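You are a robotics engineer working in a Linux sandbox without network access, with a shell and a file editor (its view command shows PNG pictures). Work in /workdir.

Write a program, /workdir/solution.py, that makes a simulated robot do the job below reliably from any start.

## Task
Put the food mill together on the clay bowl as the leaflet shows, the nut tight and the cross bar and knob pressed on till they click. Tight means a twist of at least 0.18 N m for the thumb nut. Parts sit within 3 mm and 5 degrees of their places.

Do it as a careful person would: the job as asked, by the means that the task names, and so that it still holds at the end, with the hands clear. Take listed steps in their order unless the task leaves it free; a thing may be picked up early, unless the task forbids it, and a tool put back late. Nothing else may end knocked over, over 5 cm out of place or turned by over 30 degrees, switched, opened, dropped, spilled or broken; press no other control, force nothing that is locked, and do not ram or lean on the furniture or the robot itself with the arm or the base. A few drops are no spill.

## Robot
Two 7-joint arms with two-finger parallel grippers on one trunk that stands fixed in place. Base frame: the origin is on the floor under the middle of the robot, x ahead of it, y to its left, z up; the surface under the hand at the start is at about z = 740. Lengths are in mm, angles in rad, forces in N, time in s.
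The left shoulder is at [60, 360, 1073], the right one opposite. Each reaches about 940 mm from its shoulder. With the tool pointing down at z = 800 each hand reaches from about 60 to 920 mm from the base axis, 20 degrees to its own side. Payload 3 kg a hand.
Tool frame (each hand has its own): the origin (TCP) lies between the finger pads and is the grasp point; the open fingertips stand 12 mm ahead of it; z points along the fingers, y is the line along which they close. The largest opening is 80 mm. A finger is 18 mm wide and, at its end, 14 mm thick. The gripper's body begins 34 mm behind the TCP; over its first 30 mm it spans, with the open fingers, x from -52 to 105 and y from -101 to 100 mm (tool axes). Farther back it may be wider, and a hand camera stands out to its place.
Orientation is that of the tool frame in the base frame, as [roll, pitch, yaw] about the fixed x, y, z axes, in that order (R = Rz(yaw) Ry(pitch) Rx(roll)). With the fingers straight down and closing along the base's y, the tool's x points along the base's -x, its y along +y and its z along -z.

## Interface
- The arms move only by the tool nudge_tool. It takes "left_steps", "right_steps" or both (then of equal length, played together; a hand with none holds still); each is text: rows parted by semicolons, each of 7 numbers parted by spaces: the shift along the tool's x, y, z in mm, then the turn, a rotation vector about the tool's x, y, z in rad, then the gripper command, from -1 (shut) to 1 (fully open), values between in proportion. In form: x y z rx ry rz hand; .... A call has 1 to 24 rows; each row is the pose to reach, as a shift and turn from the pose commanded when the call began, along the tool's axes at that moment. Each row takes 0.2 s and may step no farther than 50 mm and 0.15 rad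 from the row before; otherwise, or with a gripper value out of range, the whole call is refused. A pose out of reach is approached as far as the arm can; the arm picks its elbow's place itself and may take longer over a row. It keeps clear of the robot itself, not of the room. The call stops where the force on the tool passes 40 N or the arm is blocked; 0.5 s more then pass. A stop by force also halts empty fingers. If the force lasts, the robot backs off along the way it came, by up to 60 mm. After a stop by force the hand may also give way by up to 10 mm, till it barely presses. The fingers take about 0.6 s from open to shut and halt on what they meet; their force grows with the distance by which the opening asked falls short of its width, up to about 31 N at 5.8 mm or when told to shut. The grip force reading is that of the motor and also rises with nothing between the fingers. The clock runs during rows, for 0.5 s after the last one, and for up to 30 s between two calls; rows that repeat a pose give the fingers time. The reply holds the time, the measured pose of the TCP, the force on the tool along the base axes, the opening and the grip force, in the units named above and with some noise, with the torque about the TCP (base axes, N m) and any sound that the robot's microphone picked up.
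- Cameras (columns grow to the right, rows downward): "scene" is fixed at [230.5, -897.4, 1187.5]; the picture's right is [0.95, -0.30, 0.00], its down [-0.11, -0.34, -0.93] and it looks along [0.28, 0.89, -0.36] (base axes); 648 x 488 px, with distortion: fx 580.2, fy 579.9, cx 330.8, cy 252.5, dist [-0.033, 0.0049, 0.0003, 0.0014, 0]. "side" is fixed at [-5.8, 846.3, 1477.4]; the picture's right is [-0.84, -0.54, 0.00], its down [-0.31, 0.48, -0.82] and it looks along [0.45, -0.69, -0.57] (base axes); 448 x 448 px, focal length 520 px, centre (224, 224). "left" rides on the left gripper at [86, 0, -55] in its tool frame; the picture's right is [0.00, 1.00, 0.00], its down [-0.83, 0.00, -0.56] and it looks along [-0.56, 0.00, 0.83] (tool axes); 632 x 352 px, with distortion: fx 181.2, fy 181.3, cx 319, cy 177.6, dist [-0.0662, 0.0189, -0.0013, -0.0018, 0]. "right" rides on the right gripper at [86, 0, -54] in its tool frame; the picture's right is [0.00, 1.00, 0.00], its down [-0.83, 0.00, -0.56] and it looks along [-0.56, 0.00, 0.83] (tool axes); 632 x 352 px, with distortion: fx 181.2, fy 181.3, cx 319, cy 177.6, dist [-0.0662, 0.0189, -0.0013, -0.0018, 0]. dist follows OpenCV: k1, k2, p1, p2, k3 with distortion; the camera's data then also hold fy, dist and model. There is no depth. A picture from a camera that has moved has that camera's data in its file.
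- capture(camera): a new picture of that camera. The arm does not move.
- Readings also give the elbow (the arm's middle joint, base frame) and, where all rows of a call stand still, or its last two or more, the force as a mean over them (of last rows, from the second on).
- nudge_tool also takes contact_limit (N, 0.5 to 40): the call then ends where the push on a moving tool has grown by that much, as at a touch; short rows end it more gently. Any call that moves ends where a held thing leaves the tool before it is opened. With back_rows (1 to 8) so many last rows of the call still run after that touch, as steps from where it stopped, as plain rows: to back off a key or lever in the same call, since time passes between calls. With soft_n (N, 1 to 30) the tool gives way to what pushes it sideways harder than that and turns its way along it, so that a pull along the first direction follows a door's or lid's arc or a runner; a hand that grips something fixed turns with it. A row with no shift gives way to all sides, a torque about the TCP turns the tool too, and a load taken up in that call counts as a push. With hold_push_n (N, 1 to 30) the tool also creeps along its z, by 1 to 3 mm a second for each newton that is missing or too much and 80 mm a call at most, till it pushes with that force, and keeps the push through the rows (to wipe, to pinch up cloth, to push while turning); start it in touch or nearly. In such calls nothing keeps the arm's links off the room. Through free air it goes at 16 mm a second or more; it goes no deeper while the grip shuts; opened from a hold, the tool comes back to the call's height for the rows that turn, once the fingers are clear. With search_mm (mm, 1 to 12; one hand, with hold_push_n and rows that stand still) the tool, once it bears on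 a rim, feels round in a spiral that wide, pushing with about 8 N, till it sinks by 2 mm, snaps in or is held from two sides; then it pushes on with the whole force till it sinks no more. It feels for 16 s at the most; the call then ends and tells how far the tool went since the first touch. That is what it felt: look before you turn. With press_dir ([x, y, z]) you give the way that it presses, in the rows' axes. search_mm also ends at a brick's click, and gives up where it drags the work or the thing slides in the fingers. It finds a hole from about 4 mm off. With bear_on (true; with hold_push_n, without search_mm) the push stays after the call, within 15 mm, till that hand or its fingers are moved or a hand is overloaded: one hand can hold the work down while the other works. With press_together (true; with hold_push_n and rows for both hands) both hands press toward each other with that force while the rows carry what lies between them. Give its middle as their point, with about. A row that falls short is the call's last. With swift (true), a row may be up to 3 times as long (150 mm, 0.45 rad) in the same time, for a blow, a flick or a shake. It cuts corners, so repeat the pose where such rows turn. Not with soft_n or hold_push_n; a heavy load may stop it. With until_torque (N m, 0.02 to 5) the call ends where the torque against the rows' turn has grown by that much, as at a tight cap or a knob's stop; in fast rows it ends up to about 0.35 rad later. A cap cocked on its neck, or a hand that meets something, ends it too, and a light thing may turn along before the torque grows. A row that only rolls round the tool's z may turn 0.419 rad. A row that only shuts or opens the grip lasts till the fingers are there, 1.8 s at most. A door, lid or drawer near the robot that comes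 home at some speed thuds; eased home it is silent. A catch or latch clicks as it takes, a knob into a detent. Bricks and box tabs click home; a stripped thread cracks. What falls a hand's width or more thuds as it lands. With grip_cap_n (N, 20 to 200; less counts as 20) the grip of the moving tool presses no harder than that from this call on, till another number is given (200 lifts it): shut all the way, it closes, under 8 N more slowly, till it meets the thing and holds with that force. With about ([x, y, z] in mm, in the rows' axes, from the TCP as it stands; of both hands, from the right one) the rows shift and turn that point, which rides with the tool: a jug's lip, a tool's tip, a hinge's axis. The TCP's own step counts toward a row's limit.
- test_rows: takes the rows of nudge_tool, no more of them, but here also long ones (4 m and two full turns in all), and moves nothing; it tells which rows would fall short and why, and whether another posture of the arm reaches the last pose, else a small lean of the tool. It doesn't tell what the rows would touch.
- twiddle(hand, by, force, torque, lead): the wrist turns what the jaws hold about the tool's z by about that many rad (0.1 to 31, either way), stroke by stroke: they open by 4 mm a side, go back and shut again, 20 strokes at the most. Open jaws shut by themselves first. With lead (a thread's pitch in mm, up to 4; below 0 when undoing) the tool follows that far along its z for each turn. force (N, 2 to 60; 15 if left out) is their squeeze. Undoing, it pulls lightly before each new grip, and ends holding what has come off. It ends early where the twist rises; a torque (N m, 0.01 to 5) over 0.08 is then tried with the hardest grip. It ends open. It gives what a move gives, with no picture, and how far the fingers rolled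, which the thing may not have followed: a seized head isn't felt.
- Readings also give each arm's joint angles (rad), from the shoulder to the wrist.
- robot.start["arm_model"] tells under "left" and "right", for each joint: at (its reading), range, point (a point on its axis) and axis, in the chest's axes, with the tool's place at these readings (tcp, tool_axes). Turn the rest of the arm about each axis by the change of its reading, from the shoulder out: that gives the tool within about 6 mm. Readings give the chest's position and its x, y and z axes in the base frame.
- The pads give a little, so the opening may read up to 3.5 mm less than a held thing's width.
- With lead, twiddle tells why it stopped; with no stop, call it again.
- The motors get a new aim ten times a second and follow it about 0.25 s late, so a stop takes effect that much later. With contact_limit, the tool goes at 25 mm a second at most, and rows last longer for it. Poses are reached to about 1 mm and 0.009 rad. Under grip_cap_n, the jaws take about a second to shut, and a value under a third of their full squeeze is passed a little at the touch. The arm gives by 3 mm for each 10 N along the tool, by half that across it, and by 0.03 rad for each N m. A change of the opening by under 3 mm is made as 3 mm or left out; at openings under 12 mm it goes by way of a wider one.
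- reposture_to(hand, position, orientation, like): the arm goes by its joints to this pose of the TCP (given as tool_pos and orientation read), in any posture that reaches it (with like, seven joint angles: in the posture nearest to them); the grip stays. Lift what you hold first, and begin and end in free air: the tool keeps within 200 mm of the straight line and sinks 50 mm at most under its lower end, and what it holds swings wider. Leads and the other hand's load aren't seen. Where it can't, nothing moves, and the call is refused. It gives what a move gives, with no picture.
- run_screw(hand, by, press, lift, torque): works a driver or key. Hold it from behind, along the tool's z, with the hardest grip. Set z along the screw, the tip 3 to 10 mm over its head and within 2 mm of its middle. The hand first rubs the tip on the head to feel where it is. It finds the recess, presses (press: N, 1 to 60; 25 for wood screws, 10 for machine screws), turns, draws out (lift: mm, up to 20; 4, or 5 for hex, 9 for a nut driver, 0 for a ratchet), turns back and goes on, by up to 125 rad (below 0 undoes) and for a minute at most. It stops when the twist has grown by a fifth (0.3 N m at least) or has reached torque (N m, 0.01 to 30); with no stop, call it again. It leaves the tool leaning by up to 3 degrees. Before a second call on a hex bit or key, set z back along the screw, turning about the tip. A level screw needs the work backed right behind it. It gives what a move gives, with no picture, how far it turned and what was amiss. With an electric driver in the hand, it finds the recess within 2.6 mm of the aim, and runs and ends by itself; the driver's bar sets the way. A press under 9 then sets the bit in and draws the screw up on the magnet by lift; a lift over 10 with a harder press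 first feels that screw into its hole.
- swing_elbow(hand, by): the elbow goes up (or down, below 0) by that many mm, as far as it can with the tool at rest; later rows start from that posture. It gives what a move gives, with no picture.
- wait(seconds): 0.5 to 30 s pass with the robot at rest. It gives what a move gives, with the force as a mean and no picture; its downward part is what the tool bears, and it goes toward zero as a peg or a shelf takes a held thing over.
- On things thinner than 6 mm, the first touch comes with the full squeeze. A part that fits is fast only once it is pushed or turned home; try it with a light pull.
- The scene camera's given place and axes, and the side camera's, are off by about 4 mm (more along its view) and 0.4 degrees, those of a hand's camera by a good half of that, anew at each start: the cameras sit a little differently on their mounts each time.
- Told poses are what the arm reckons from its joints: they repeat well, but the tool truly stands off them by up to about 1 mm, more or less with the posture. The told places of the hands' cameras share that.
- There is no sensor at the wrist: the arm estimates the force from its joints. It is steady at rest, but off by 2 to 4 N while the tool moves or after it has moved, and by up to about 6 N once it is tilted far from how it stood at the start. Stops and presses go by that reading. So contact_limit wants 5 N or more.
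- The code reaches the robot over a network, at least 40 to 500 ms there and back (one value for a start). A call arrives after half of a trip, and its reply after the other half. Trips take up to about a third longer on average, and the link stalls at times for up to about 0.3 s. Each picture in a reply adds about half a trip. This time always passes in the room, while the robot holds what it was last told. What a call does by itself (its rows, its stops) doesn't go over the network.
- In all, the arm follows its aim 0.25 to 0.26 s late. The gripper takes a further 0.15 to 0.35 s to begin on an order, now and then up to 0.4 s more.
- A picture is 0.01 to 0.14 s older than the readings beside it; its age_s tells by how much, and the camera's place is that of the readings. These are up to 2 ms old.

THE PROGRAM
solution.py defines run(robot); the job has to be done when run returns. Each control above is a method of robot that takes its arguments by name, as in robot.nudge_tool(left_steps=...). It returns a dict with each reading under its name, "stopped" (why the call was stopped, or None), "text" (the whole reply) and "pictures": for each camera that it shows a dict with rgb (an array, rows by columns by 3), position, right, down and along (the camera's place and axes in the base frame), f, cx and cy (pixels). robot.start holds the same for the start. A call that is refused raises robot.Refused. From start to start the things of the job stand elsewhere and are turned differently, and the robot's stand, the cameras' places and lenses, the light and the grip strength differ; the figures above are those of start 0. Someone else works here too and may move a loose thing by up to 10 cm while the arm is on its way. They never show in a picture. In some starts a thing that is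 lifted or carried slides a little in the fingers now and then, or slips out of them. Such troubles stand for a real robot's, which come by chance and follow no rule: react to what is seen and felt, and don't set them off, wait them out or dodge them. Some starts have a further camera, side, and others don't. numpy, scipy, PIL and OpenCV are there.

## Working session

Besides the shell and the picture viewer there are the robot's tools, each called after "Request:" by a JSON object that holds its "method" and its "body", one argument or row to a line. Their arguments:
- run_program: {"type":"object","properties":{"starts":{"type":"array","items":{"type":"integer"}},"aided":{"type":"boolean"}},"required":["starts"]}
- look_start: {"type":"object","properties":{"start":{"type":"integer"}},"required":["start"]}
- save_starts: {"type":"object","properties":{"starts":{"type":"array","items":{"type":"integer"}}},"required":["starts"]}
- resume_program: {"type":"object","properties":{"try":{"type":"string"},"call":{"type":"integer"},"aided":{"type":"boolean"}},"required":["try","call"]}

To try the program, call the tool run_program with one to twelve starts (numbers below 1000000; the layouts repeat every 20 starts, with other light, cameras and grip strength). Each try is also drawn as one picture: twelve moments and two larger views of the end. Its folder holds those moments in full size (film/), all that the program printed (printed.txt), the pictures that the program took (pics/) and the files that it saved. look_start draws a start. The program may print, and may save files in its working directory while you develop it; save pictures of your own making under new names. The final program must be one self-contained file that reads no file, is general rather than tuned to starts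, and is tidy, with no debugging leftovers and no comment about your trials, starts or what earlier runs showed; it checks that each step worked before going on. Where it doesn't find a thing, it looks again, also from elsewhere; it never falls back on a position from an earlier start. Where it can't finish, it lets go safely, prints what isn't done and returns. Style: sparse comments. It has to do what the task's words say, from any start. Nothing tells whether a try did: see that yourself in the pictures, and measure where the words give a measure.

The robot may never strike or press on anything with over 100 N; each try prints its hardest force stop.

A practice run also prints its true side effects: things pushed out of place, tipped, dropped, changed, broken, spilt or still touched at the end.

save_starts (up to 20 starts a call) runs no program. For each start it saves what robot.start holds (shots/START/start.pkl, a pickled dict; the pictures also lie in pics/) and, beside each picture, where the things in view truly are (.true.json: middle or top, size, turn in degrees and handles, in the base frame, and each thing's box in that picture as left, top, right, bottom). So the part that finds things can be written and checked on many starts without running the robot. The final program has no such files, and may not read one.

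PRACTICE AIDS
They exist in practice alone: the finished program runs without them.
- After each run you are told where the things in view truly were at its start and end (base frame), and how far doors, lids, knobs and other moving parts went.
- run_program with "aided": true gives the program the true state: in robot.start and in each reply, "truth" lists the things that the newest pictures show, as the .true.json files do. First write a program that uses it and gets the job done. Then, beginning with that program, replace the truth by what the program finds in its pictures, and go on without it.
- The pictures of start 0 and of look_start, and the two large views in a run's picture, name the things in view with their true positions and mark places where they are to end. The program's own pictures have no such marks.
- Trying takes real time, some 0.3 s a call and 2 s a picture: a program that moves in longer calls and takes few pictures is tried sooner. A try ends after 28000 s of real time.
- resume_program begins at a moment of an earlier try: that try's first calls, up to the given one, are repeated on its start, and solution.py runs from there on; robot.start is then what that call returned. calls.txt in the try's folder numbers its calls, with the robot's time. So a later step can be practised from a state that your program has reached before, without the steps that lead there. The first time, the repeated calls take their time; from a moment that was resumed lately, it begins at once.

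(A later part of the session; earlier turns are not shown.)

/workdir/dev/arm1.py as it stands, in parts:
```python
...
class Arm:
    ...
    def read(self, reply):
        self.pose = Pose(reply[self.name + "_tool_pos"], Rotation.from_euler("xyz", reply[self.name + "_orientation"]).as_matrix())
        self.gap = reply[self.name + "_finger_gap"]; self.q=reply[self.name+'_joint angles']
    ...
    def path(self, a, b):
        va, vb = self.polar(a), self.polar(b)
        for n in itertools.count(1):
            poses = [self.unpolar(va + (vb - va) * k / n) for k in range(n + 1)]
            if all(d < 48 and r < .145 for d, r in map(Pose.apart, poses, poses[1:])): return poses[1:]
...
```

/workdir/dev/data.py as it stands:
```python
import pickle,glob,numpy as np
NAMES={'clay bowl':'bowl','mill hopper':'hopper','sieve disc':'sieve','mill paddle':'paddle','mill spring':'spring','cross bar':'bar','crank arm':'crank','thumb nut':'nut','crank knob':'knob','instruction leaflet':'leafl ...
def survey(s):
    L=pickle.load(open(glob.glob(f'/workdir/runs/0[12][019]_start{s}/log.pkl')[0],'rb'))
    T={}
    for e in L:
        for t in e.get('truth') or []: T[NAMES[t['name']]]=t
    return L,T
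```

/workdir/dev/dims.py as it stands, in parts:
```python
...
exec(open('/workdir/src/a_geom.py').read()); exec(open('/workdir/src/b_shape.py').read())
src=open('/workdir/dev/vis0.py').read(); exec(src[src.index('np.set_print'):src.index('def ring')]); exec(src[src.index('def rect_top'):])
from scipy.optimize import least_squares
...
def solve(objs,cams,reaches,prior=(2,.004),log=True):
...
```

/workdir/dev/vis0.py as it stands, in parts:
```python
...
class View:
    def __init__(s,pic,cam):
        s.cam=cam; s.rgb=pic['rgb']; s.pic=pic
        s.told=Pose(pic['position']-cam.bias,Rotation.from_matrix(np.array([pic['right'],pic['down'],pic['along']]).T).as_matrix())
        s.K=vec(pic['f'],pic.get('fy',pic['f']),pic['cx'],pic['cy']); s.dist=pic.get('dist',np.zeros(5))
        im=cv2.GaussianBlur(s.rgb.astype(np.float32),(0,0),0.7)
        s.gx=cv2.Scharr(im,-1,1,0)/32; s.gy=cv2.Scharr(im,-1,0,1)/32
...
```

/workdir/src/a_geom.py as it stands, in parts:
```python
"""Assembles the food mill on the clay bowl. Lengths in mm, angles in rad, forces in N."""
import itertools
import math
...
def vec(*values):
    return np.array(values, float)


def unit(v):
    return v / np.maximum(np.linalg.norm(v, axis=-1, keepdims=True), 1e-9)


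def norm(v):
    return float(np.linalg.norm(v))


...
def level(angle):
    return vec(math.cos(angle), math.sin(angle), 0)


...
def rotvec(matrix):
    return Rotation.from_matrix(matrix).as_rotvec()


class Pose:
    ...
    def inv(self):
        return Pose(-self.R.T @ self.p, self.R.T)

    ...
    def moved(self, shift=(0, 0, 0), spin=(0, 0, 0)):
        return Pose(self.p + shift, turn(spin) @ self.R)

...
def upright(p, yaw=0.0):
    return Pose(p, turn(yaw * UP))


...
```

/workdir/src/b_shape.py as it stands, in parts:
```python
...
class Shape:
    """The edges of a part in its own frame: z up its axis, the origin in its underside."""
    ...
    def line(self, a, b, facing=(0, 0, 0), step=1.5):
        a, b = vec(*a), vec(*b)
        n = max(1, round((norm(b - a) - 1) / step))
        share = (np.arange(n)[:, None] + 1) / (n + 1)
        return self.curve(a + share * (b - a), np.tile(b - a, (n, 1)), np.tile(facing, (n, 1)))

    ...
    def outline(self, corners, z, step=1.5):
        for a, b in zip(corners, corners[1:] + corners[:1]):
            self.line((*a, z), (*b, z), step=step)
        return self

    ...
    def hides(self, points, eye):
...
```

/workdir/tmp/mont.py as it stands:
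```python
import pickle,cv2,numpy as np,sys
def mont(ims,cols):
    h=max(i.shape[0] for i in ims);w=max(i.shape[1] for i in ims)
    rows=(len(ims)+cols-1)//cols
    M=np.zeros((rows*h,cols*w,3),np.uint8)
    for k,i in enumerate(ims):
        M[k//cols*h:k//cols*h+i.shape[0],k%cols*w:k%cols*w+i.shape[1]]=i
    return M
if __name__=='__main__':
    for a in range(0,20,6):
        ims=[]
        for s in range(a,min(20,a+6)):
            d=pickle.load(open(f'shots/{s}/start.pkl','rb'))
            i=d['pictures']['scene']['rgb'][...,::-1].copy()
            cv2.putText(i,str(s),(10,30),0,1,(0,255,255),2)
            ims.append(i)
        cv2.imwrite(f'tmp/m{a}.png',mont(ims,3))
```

View /workdir/tmp/a.png

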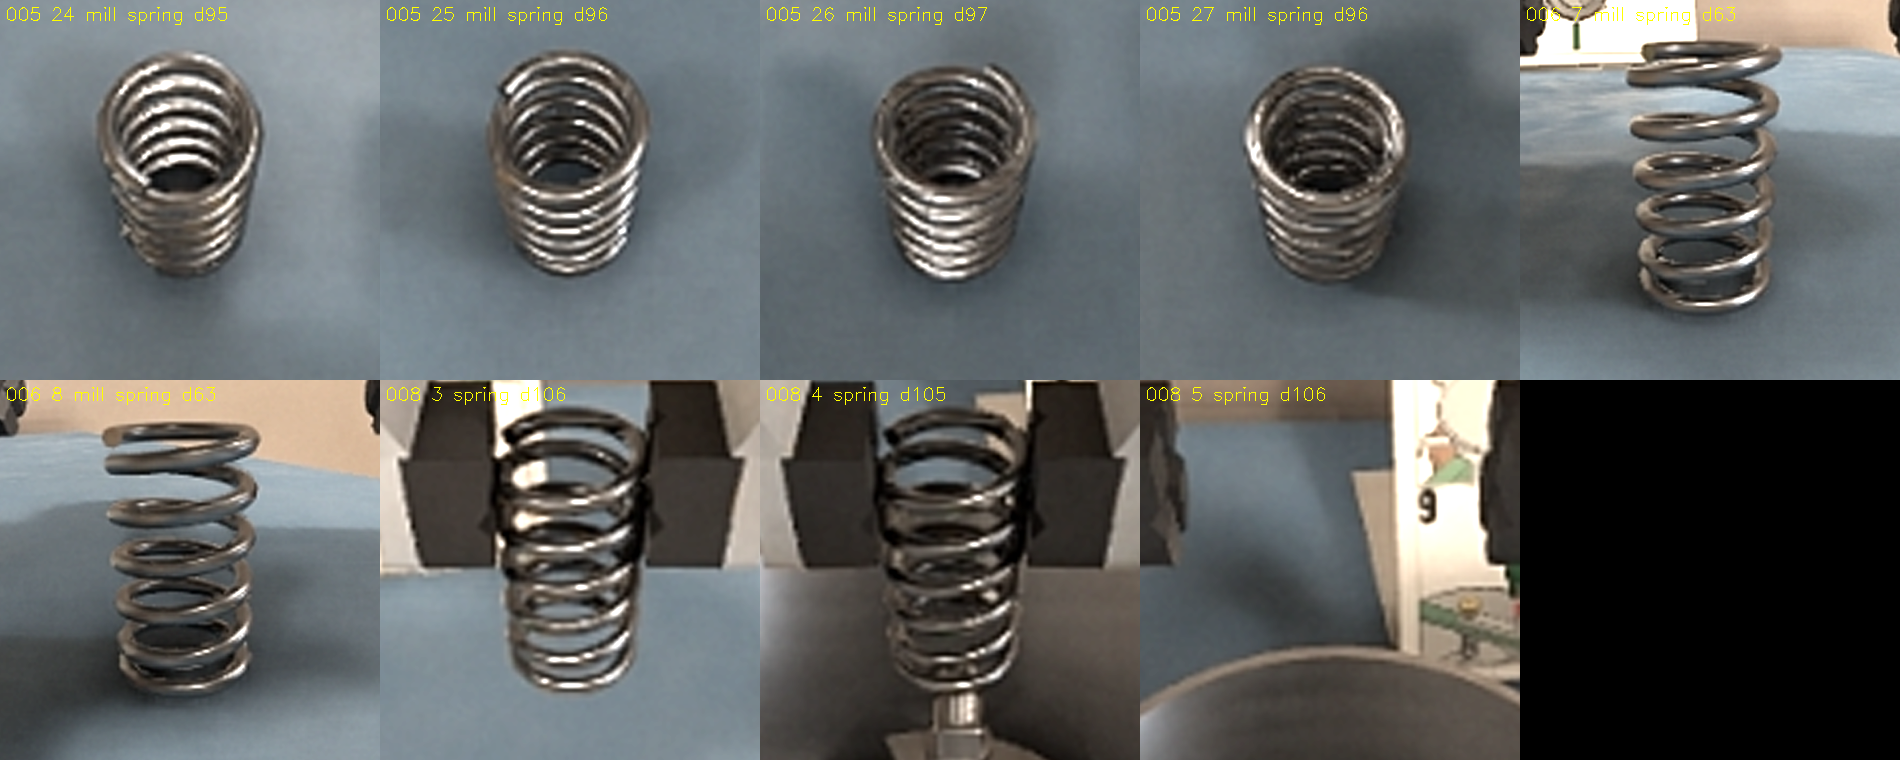

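```bash
cd /workdir && cat > src/d_vision.py <<'EOF'


# ---------------------------------------------------------------- pictures

MOUNT = Pose([85.65, 0, -54.55], Rotation.from_euler("xyz", [-34.22, 0, 90], degrees=True).as_matrix())
TINTS = {"table": (0, 0), "steel": (0.31, -0.02), "green": (0.09, 0.36), "brass": (1.05, 0.22),
         "wood": (0.85, 0.07), "clay": (1.3, -0.12)}


def chroma(rgb):
    red, green, blue = np.moveaxis(np.log(cv2.GaussianBlur(rgb.astype(np.float32), (0, 0), 0.7) + 6), 2, 0)
    return np.dstack([red - blue, green - (red + blue) / 2])


def camera_pose(picture):
    axes = np.array([picture["right"], picture["down"], picture["along"]]).T
    return Pose(picture["position"], Rotation.from_matrix(axes).as_matrix())


def sample(image, uv, how=cv2.INTER_LINEAR):
    return cv2.remap(image, np.asarray(uv, np.float32), None, how)


class View:
    """One picture of a hand camera."""

    def __init__(self, picture, tool, mount, gap, table_tint):
        self.rgb, self.tool, self.mount, self.gap = picture["rgb"].astype(np.float32), tool, mount, gap
        self.pose = tool @ mount
        self.focal = vec(picture["f"], picture.get("fy", picture["f"]))
        self.centre = vec(picture["cx"], picture["cy"])
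        self.dist = picture.get("dist", np.zeros(5))
        smooth = cv2.GaussianBlur(self.rgb, (0, 0), 0.7)
        self.slopes = cv2.Scharr(smooth, -1, 1, 0) / 32, cv2.Scharr(smooth, -1, 0, 1) / 32
        tint = chroma(self.rgb) - table_tint
        misfit = np.dstack([((tint - t) ** 2 * (1, 6)).sum(2) for t in TINTS.values()]).astype(np.float32)
        likeness = np.exp((misfit.min(2, keepdims=True) - misfit) / 0.04)
        self.colours = likeness / likeness.sum(2, keepdims=True)
        self.clear = self.past_the_hand()

    def past_the_hand(self):
        clear = np.ones(self.rgb.shape[:2], np.uint8)
        clear[:3] = clear[:, :3] = clear[:, -3:] = 0
        clear[round(self.pixels(self.mount.inv([30, 0, -33]))[1]):] = 0
        for side in (-1, 1):
            for joint in (((0, 15, 12), (0, 17, -7)), ((7, 17, -7), (13, 27, -22)), ((11, 27, -22), (11, 27, -40))):
                corners = [(x, side * (self.gap / 2 + y), z) for x in (-10, 10) for *ys, z in joint for y in ys]
                cv2.fillConvexPoly(clear, cv2.convexHull(np.int32(self.pixels(self.mount.inv(corners)).round())), 0)
        return cv2.erode(clear, np.ones((3, 3))).astype(np.float32)

    def from_tool(self):
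        """The same picture with the tool's frame as the world."""
        view = copy.copy(self)
        view.pose = self.mount
        return view

    def pixels(self, points):
        depth = np.maximum(points[..., 2], 1)
        x, y = np.clip(points[..., 0] / depth, -3, 3), np.clip(points[..., 1] / depth, -3, 3)
        k1, k2, p1, p2 = self.dist[:4]
        r2 = x * x + y * y
        swell = 1 + k1 * r2 + k2 * r2 * r2
        bent = x * swell + 2 * p1 * x * y + p2 * (r2 + 2 * x * x), y * swell + p1 * (r2 + 2 * y * y) + 2 * p2 * x * y
        return self.centre + self.focal * np.stack(bent, -1)

    def project(self, points):
        return self.pixels(self.pose.inv(points))

    def sees(self, points):
        return sample(self.clear, self.project(points)[None])[0] > 0.9

    def share(self, colour, points):
        return sample(self.colours, self.project(points)[None])[0][:, list(TINTS).index(colour)]

    def find_edges(self, uv, normals, reach):
        """For each pixel, the way along its normal to the best edge nearby, and that edge's strength."""
        steps = np.arange(-reach - 0.5, reach + 0.51, 0.5)
        gx, gy = (sample(g, uv[:, None] + steps[:, None] * normals[:, None], cv2.INTER_CUBIC) for g in self.slopes)
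        nx, ny = normals.T[:, :, None, None]
        across = np.linalg.norm(gx * nx + gy * ny, axis=2)
        clean = np.maximum(across - 1.5 * np.linalg.norm(gx * ny - gy * nx, axis=2), 0)
        peak = (across[:, 1:-1] >= across[:, :-2]) & (across[:, 1:-1] > across[:, 2:])
        merit = peak * np.sqrt(clean[:, 1:-1]) * np.exp(-(steps[1:-1] / reach) ** 2)
        row, best = np.arange(len(uv)), merit.argmax(1) + 1
        before, at, after = (across[row, best + k] for k in (-1, 0, 1))
        offset = steps[best] + np.clip(0.25 * (before - after) / np.minimum(before - 2 * at + after, -1e-6), -1, 1)
        return offset, np.clip((clean[row, best] - 1.5) / 5, 0, 1) * (merit.max(1) > 0)


def matches(shape, pose, view, others, reach):
    """Pairs the shape's edges with the picture's: offsets, strengths and their change with the pose."""
    points, tangents, shown = shape.edges(pose.inv(view.pose.p))
    points, tangents = pose(points[shown]), tangents[shown] @ pose.R.T
    shown = view.sees(points) if len(points) else np.zeros(0, bool)
    for other, where in others:
        shown &= ~other.hides(where.inv(points), where.inv(view.pose.p))
    if shown.sum() < 4:
        return np.zeros(0), np.zeros(0), np.zeros((0, 6))
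    points, tangents = points[shown], tangents[shown]
    uv = view.project(points)
    slope = np.stack([view.project(points + 0.01 * axis) - uv for axis in np.eye(3)], -1) / 0.01
    along = unit(np.einsum("nij,nj->ni", slope, tangents))
    normals = np.c_[along[:, 1], -along[:, 0]]
    change = np.einsum("ni,nij->nj", normals, slope)
    return *view.find_edges(uv, normals, reach), np.c_[change, np.cross(points - pose.p, change)]


def fit(shape, guess, views, slack, others=(), reaches=(6, 4, 3, 2, 2, 1.5)):
    """Moves the shape onto the pictures' edges, held to the guess by the slack in x, y, z and the three turns.

    Returns the pose and the share of the shape's edges that the pictures bear out.
    """
    pose, hold = guess, np.diag(1 / np.maximum(slack, 1e-4) ** 2)
    for reach in reaches:
        offset, strength, change = map(np.concatenate, zip(*(matches(shape, pose, v, others, reach) for v in views)))
        if len(offset) < 12:
            return guess, 0.0
        away = np.r_[pose.p - guess.p, rotvec(pose.R @ guess.R.T)]
        step = np.zeros(6)
        for _ in range(3):
            weight = 0.7 * strength / (1 + ((offset - change @ step) / (reach / 4)) ** 2)
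            step = np.linalg.solve(change.T @ (change * weight[:, None]) + hold,
                                   change.T @ (offset * weight) - hold @ away)
        pose = pose.moved(step[:3], step[3:])
    return pose, float(np.mean(np.sqrt(strength) * np.exp(-((offset - change @ step) / 0.8) ** 2)))


class Chart:
    """What several views show of a patch of the table, in level layers."""

    CELL, RIM = 2.0, 130

    def __init__(self, views, low, high):
        self.views, self.low, self.layers = views, vec(*low), {}
        self.size = tuple(8 * np.ceil((vec(*high) - self.low) / self.CELL / 8).astype(int))

    def places(self, cells):
        return self.low + self.CELL * np.asarray(cells, float)

    def layer(self, z):
        """The share of each colour, then the strength of edges as cosine and sine of twice their direction."""
        z = 4 * round(z / 4)
        if z not in self.layers:
            coarse = self.places(np.moveaxis(np.mgrid[:self.size[0]:8, :self.size[1]:8], 0, 2) + 3.5)
            points = np.dstack([coarse, np.full(coarse.shape[:2], z)])
            total, weights = 0, 1e-3
            for view in self.views:
                ray = view.pose.p - points
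                nearness = (ray[..., 2] / np.linalg.norm(ray, axis=2)) ** 4
                grid = cv2.resize(np.dstack([view.project(points), nearness]).astype(np.float32), self.size[::-1])
                uv = np.ascontiguousarray(grid[..., :2])
                weight = (grid[..., 2] * sample(view.clear, uv))[..., None]
                gx, gy = (cv2.Sobel(sample(view.rgb, uv), -1, *d, scale=1 / 8) for d in ((0, 1), (1, 0)))
                xx, yy, xy = (cv2.transform(g, np.ones((1, 3))) for g in (gx * gx, gy * gy, gx * gy))
                edges = np.dstack([yy - xx, -2 * xy]) / (xx + yy + 40)[..., None]
                total = total + weight * np.dstack([sample(view.colours, uv), edges])
                weights = weights + weight
            self.layers[z] = np.moveaxis(cv2.GaussianBlur(total / weights, (0, 0), 0.6), 2, 0).astype(np.float16)
        return self.layers[z]

    def cover(self, points, margin):
        """The cells that lie within the margin of the points' outline."""
        cells = np.int32(((points[:, :2] - self.low) / self.CELL).round())[:, ::-1]
        hull = cv2.convexHull(np.ascontiguousarray(cells))
        mask = cv2.fillConvexPoly(np.zeros(self.size, np.uint8), hull, 1)
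        return cv2.polylines(mask, [hull], True, 1, max(1, round(2 * margin / self.CELL))) > 0

    def search(self, kind, rest, allowed, count=3):
        """The likeliest poses of a thing that lies as in the rest pose, turned and shifted on the level."""
        padded = functools.cache(lambda z, channel: np.pad(self.layer(z)[channel].astype(np.float32), self.RIM))
        colour = list(TINTS).index(kind.colour)
        best, best_yaw = np.full(self.size, -1, np.float32), np.zeros(self.size, np.float32)
        for yaw in kind.yaws(rest):
            pose = upright((0, 0, 0), yaw) @ rest
            points, tangents = pose(kind.rims[0]), kind.rims[1] @ pose.R.T
            twice = 2 * np.arctan2(tangents[:, 1], tangents[:, 0])
            terms = [(points, -2, np.cos(twice) / len(points)), (points, -1, np.sin(twice) / len(points)),
                     (pose(kind.spots), colour, np.full(len(kind.spots), 0.6 / len(kind.spots))),
                     (pose(kind.halo), colour, np.full(len(kind.halo), -0.6 / len(kind.halo)))]
            score = np.zeros(self.size, np.float32)
            for where, channel, weights in terms:
                for (x, y, z), weight in zip(where, weights):
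                    i, j = self.RIM + round(x / self.CELL), self.RIM + round(y / self.CELL)
                    shifted = padded(4 * round(z / 4), channel)[i:i + self.size[0], j:j + self.size[1]]
                    cv2.scaleAdd(shifted, weight, score, score)
            best_yaw[score > best] = yaw
            best = np.maximum(best, score)
        best[~allowed] = -1
        peaks = np.argwhere((best == ndimage.maximum_filter(best, 9)) & (best > 0.1))
        peaks = sorted(map(tuple, peaks), key=lambda cell: -best[cell])[:count]
        return [(float(best[c]), upright((*self.places(c), 0), best_yaw[c]) @ rest) for c in peaks]
EOF
sed -i 's/^import itertools/import copy\nimport functools\nimport itertools/' src/a_geom.py
cat > dev/lib.py <<'EOF'
import sys,pickle,glob,time
sys.path[:0]=['/workdir/dev','/workdir/tmp']
from data import *
from mont import mont
for f in sorted(glob.glob('/workdir/src/*.py')): exec(compile(open(f).read(),f,'exec'))
np.set_printoptions(precision=2,suppress=True,linewidth=200)
def tint_of(pics):
    t=np.vstack([chroma(p['rgb'])[:222:3,::3].reshape(-1,2) for p in pics]); return np.median(t[t[:,0]<np.percentile(t[:,0],15)+.05],0)
def views_of(L,mounts=None):
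    out=[]
    for cam in ('left','right'):
        E=[e for e in L if e['cam']==cam and 'p' in e]
        if not E: continue
        tint=tint_of([e['pic'] for e in E])
        bias=np.median([(camera_pose(e['pic'])@MOUNT.inv).p-e['p'] for e in E],0)
        for e in E:
            v=View(e['pic'],(camera_pose(e['pic'])@MOUNT.inv).moved(-bias),mounts[cam] if mounts else MOUNT,e['gap'],tint); v.cam=cam; v.tag=e['tag']; out.append(v)
    return out
def overlay(v,items,c,half,n=380,gain=1.25):
    u,w=v.project(np.array(c,float)); h=half*181/max(v.pose.inv(c)[2],20); s=n/2/h
    im=cv2.warpAffine(np.ascontiguousarray(v.rgb[...,::-1]),np.array([[-1/s,0,u+h],[0,-1/s,w+h]]),(n,n),flags=cv2.INTER_CUBIC|cv2.WARP_INVERSE_MAP)
    im=np.clip(im*gain,0,255).astype(np.uint8)
    for sh,pose in items:
        P,T,ok=sh.edges(pose.inv(v.pose.p)); P=pose(P[ok])
        if len(P): P=P[v.sees(P)]
        for a,b in v.project(P): cv2.circle(im,(int(round((u+h-a)*s)),int(round((w+h-b)*s))),1,(0,0,255),-1)
    return im
def label(im,t): cv2.putText(im,t,(4,16),0,.5,(0,255,255),1); return im
EOF
cat > tmp/b.py <<'EOF'
exec(open('dev/lib.py').read())
ims=[]
for s in (31,27,38):
    L,T=survey(s); V=views_of(L); t=T['board']; pose=upright((*t['centre'][:2],740),np.radians(t['yaw']))
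    a,b=np.meshgrid(np.arange(-150,150,.5),np.arange(90,-90,-.5)); P=pose(np.dstack([a,b,a*0+15]))
    v=min(V,key=lambda v:norm((v.pose.p-pose.p)[:2]+[60,0]))
    im=np.clip(sample(v.rgb,v.project(P),cv2.INTER_CUBIC)[...,::-1],0,255).astype(np.uint8).copy()
    for x in range(-140,141,20): cv2.line(im,(2*x+300,0),(2*x+300,10),(0,0,255)); cv2.putText(im,str(x),(2*x+288,22),0,.3,(0,255,255))
    for y in range(-80,81,20): cv2.line(im,(0,180-2*y),(10,180-2*y),(0,0,255)); cv2.putText(im,str(y),(12,184-2*y),0,.3,(0,255,255))
    ims.append(im)
for s in (31,27,38):
    L,T=survey(s); V=views_of(L); t=T['leaflet']; pose=upright((*t['centre'][:2],740),np.radians(t['yaw']))
    sh=Shape(); c=[(-210,-96.5,0),(210,-96.5,0),(210,96.5,265),(-210,96.5,265)]
    for a,b in zip(c,c[1:]+c[:1]): sh.line(a,b,step=8)
    v=V[3 if s!=27 else 10]
    ims.append(cv2.resize(overlay(v,[(sh,pose)],pose([0,0,100]),420,600,1)[120:480],(600,360)))
v=V[2]; ims.append(cv2.resize(np.uint8(v.rgb[::-1,::-1,::-1]*(.4+.6*v.clear[::-1,::-1,None])),(600,360)))
v=V[3]; ims.append(cv2.resize(np.uint8(v.colours@np.array([[200,100,0],[200,200,200],[0,200,0],[0,255,255],[0,130,200],[0,0,200]]))[::-1,::-1],(600,360)))
v=V[9]; ims.append(cv2.resize(np.uint8(v.colours@np.array([[200,100,0],[200,200,200],[0,200,0],[0,255,255],[0,130,200],[0,0,200]]))[::-1,::-1],(600,360)))
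cv2.imwrite('tmp/a.png',mont(ims,3))
EOF
python3 tmp/b.py
```

```text
(no output)
```

View /workdir/tmp/a.png

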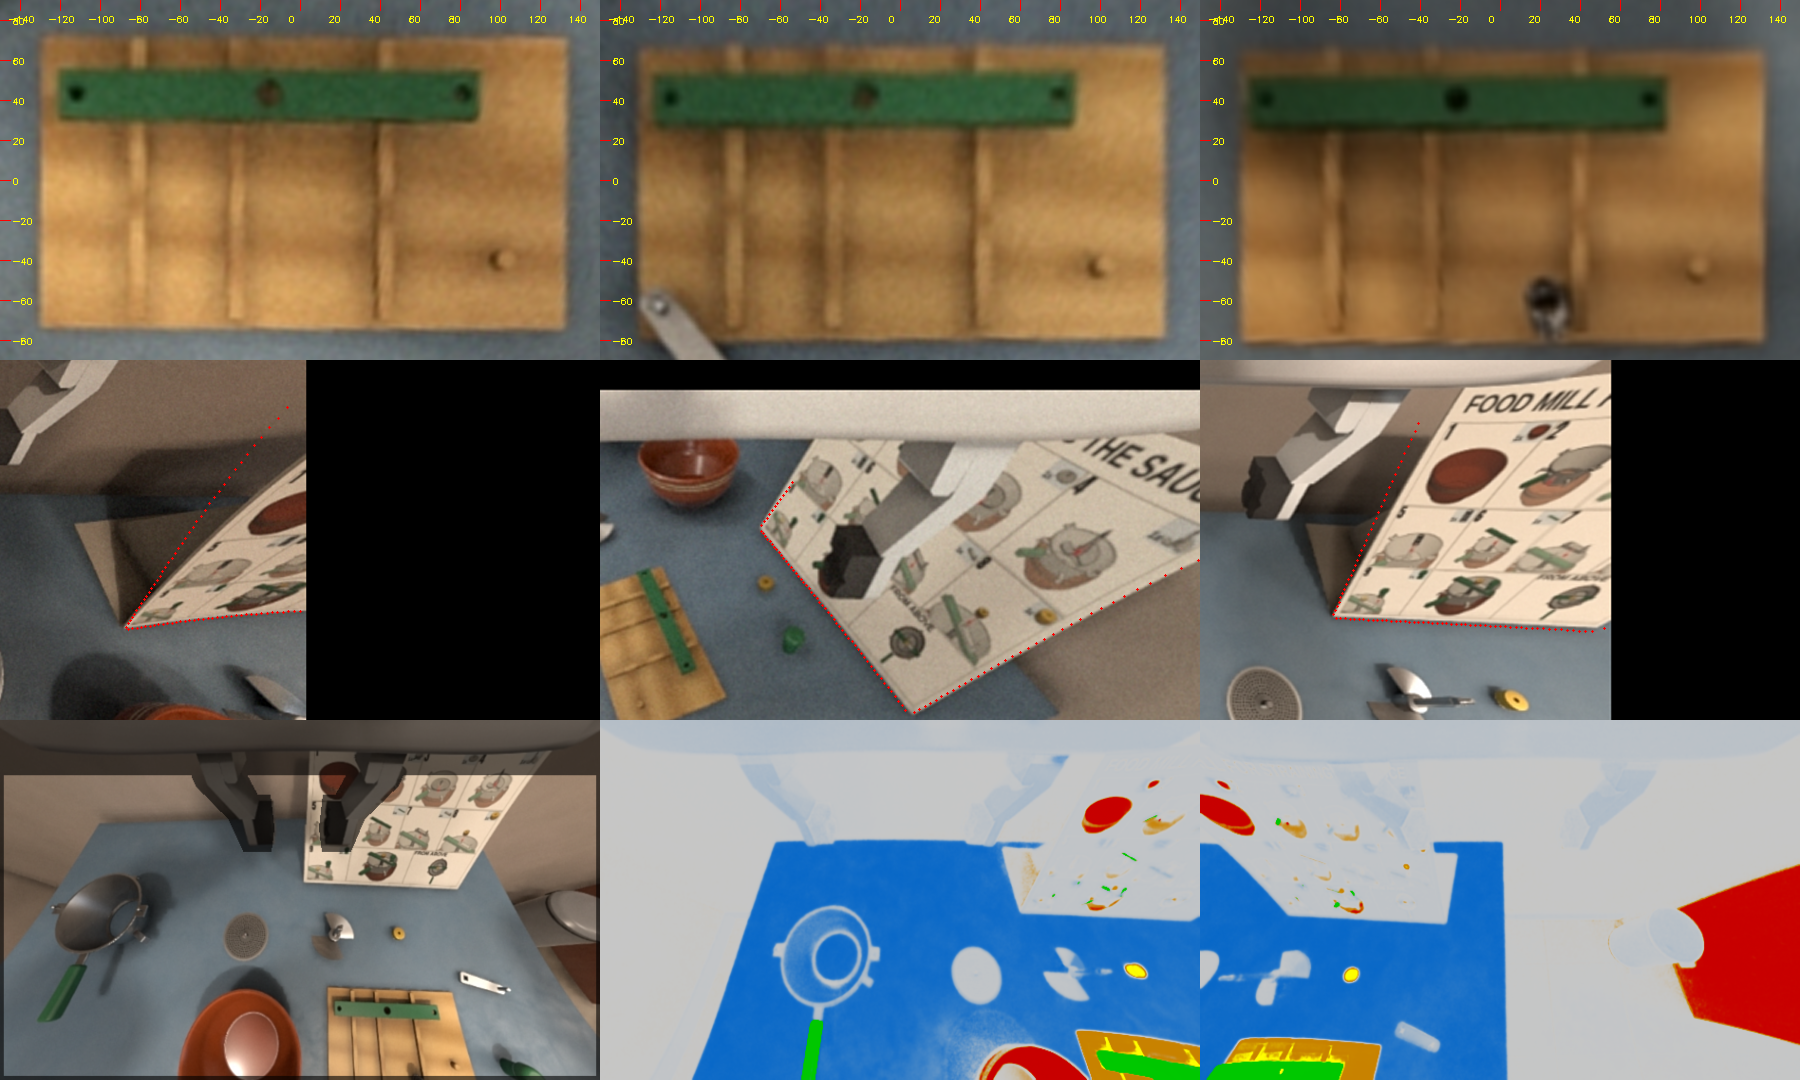

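```bash
cd /workdir && ls && cat src/a_geom.py src/b_shape.py
```

```text
dev
pics
runs
shots
solution.py
src
start0
tmp
"""Assembles the food mill on the clay bowl. Lengths in mm, angles in rad, forces in N."""
import copy
import functools
import itertools
import math

import cv2
import numpy as np
from scipy import ndimage
from scipy.spatial.transform import Rotation

UP = np.array([0.0, 0.0, 1.0])
TABLE = 740.0


# ---------------------------------------------------------------- geometry

def vec(*values):
    return np.array(values, float)


def unit(v):
    return v / np.maximum(np.linalg.norm(v, axis=-1, keepdims=True), 1e-9)


def norm(v):
    return float(np.linalg.norm(v))


def wrap(angle, period=2 * math.pi):
    return (angle + period / 2) % period - period / 2


def heading(v):
    return math.atan2(v[1], v[0])


def level(angle):
    return vec(math.cos(angle), math.sin(angle), 0)


def turn(rotvec):
    return cv2.Rodrigues(np.asarray(rotvec, float))[0]


def rotvec(matrix):
    return Rotation.from_matrix(matrix).as_rotvec()


class Pose:
    def __init__(self, p=(0, 0, 0), R=np.eye(3)):
        self.p, self.R = np.array(p, float), np.array(R, float)

    def __matmul__(self, other):
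        return Pose(self(other.p), self.R @ other.R)

    def __call__(self, points):
        return np.asarray(points, float) @ self.R.T + self.p

    @property
    def inv(self):
        return Pose(-self.R.T @ self.p, self.R.T)

    @property
    def yaw(self):
        return math.atan2(self.R[1, 0] - self.R[0, 1], self.R[0, 0] + self.R[1, 1])

    @property
    def tilt(self):
        return math.acos(np.clip(self.R[2, 2], -1, 1))

    def moved(self, shift=(0, 0, 0), spin=(0, 0, 0)):
        return Pose(self.p + shift, turn(spin) @ self.R)

    def raised(self, dz):
        return self.moved(dz * UP)

    def at_height(self, z):
        return self.raised(z - self.p[2])

    def apart(self, other):
        return norm(self.p - other.p), norm(rotvec(self.R @ other.R.T))


def upright(p, yaw=0.0):
    return Pose(p, turn(yaw * UP))


def hand_pose(p, yaw, pitch=0.0, roll=0.0):
    """Fingers down, the camera looking along yaw; pitch swings the fingers on that way, roll to its left."""
    return Pose(p, turn(yaw * UP) @ turn([0, -pitch, 0]) @ turn([roll, 0, 0]) @ np.diag([-1.0, 1, -1]))


# ---------------------------------------------------------------- edge models

class Shape:
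    """The edges of a part in its own frame: z up its axis, the origin in its underside."""

    def __init__(self):
        self.points, self.tangents, self.facing = np.zeros((3, 0, 3))
        self.bands = np.zeros((0, 5))
        self.discs = np.zeros((0, 4))
        self.plates = []
        self.wells = []

    def curve(self, points, tangents, facing=None):
        facing = np.zeros_like(points) if facing is None else facing
        self.points = np.vstack([self.points, points])
        self.tangents = np.vstack([self.tangents, unit(tangents)])
        self.facing = np.vstack([self.facing, facing])
        return self

    def line(self, a, b, facing=(0, 0, 0), step=1.5):
        a, b = vec(*a), vec(*b)
        n = max(1, round((norm(b - a) - 1) / step))
        share = (np.arange(n)[:, None] + 1) / (n + 1)
        return self.curve(a + share * (b - a), np.tile(b - a, (n, 1)), np.tile(facing, (n, 1)))

    def ring(self, r, z, at=(0, 0), outward=0.0, span=(0, 2 * math.pi), rise=0.0):
        n = max(4, int(np.clip(4 * round(r), 20, 140) * (span[1] - span[0]) / 2 / math.pi))
        share = (np.arange(n) + 0.5) / n
        a = span[0] + share * (span[1] - span[0])
        radial = np.c_[np.cos(a), np.sin(a), np.zeros(n)]
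        along = np.cross(UP, radial) * r * (span[1] - span[0]) + rise * UP
        return self.curve(vec(*at, z) + r * radial + np.outer(share * rise, UP), along, outward * radial)

    def lathe(self, profile, at=(0, 0), solid=True, step=1.5):
        for (r0, z0), (r1, z1) in zip(profile, profile[1:]):
            if z1 > z0:
                n = max(1, round((z1 - z0) / step))
                share = (np.arange(n) + 0.5) / n
                rows = np.c_[np.tile(at, (n, 1)), r0 + share * (r1 - r0), z0 + share * (z1 - z0)]
                self.bands = np.vstack([self.bands, np.c_[rows, np.full(n, (r1 - r0) / (z1 - z0))]])
                if solid:
                    self.discs = np.vstack([self.discs, rows, [*at, r1, z1]])
        return self

    def outline(self, corners, z, step=1.5):
        for a, b in zip(corners, corners[1:] + corners[:1]):
            self.line((*a, z), (*b, z), step=step)
        return self

    def plate(self, corners, z0, z1, step=1.5):
        """A convex plate; its corners run anticlockwise."""
        self.outline(corners, z1, step)
        for a, b in zip(corners, corners[1:] + corners[:1]):
            self.line((*a, z0), (*b, z0), unit(vec(b[1] - a[1], a[0] - b[0], 0)), step)
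        self.plates.append((np.array(corners, float), z1))
        return self

    def hides(self, points, eye):
        rays = eye - points
        rise = np.where(np.abs(rays[:, 2]) < 1e-3, 1e-3, rays[:, 2])

        def crossing(z):
            share = (z - points[:, 2, None]) / rise[:, None]
            between = (share * np.abs(rise[:, None]) > 0.4) & (share < 1)
            return points[:, None, :2] + share[..., None] * rays[:, None, :2], between

        xy, between = crossing(self.discs[:, 3])
        hidden = (between & (((xy - self.discs[:, :2]) ** 2).sum(2) < (self.discs[:, 2] - 0.25) ** 2)).any(1)
        for corners, z in self.plates:
            xy, between = crossing(z)
            side, off = unit(np.roll(corners, -1, 0) - corners), xy - corners
            hidden |= between[:, 0] & (side[:, 0] * off[..., 1] - side[:, 1] * off[..., 0] > -0.3).all(1)
        for r_in, r_out, z in self.wells:
            xy, between = crossing(z)
            inside = np.hypot(points[:, 0], points[:, 1]) < r_in
            reach = np.linalg.norm(xy[:, 0], axis=1)
            hidden |= between[:, 0] & np.where(inside, reach > r_in - 1, reach < r_out + 1)
        return hidden

    def edges(self, eye):
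        """Points and tangents of all edges as seen from the eye, and which of them show."""
        at, r, z, slope = self.bands[:, :2], *self.bands[:, 2:].T
        to_eye = eye[:2] - at
        cosine = (r + slope * (eye[2] - z)) / np.maximum(np.linalg.norm(to_eye, axis=1), 1e-6)
        points, tangents = [self.points], [self.tangents]
        shown = [((eye - self.points) * self.facing).sum(1) >= 0]
        for side in (-1, 1):
            a = np.arctan2(to_eye[:, 1], to_eye[:, 0]) + side * np.arccos(np.clip(cosine, -1, 1))
            points.append(np.c_[at[:, 0] + r * np.cos(a), at[:, 1] + r * np.sin(a), z])
            tangents.append(unit(np.cross(np.c_[np.cos(a), np.sin(a), -slope], eye - points[-1])))
            shown.append(np.abs(cosine) < 0.98)
        points = np.vstack(points)
        return points, np.vstack(tangents), np.hstack(shown) & ~self.hides(points, eye)


def box(x0, x1, y0, y1):
    return [(x0, y0), (x1, y0), (x1, y1), (x0, y1)]
```

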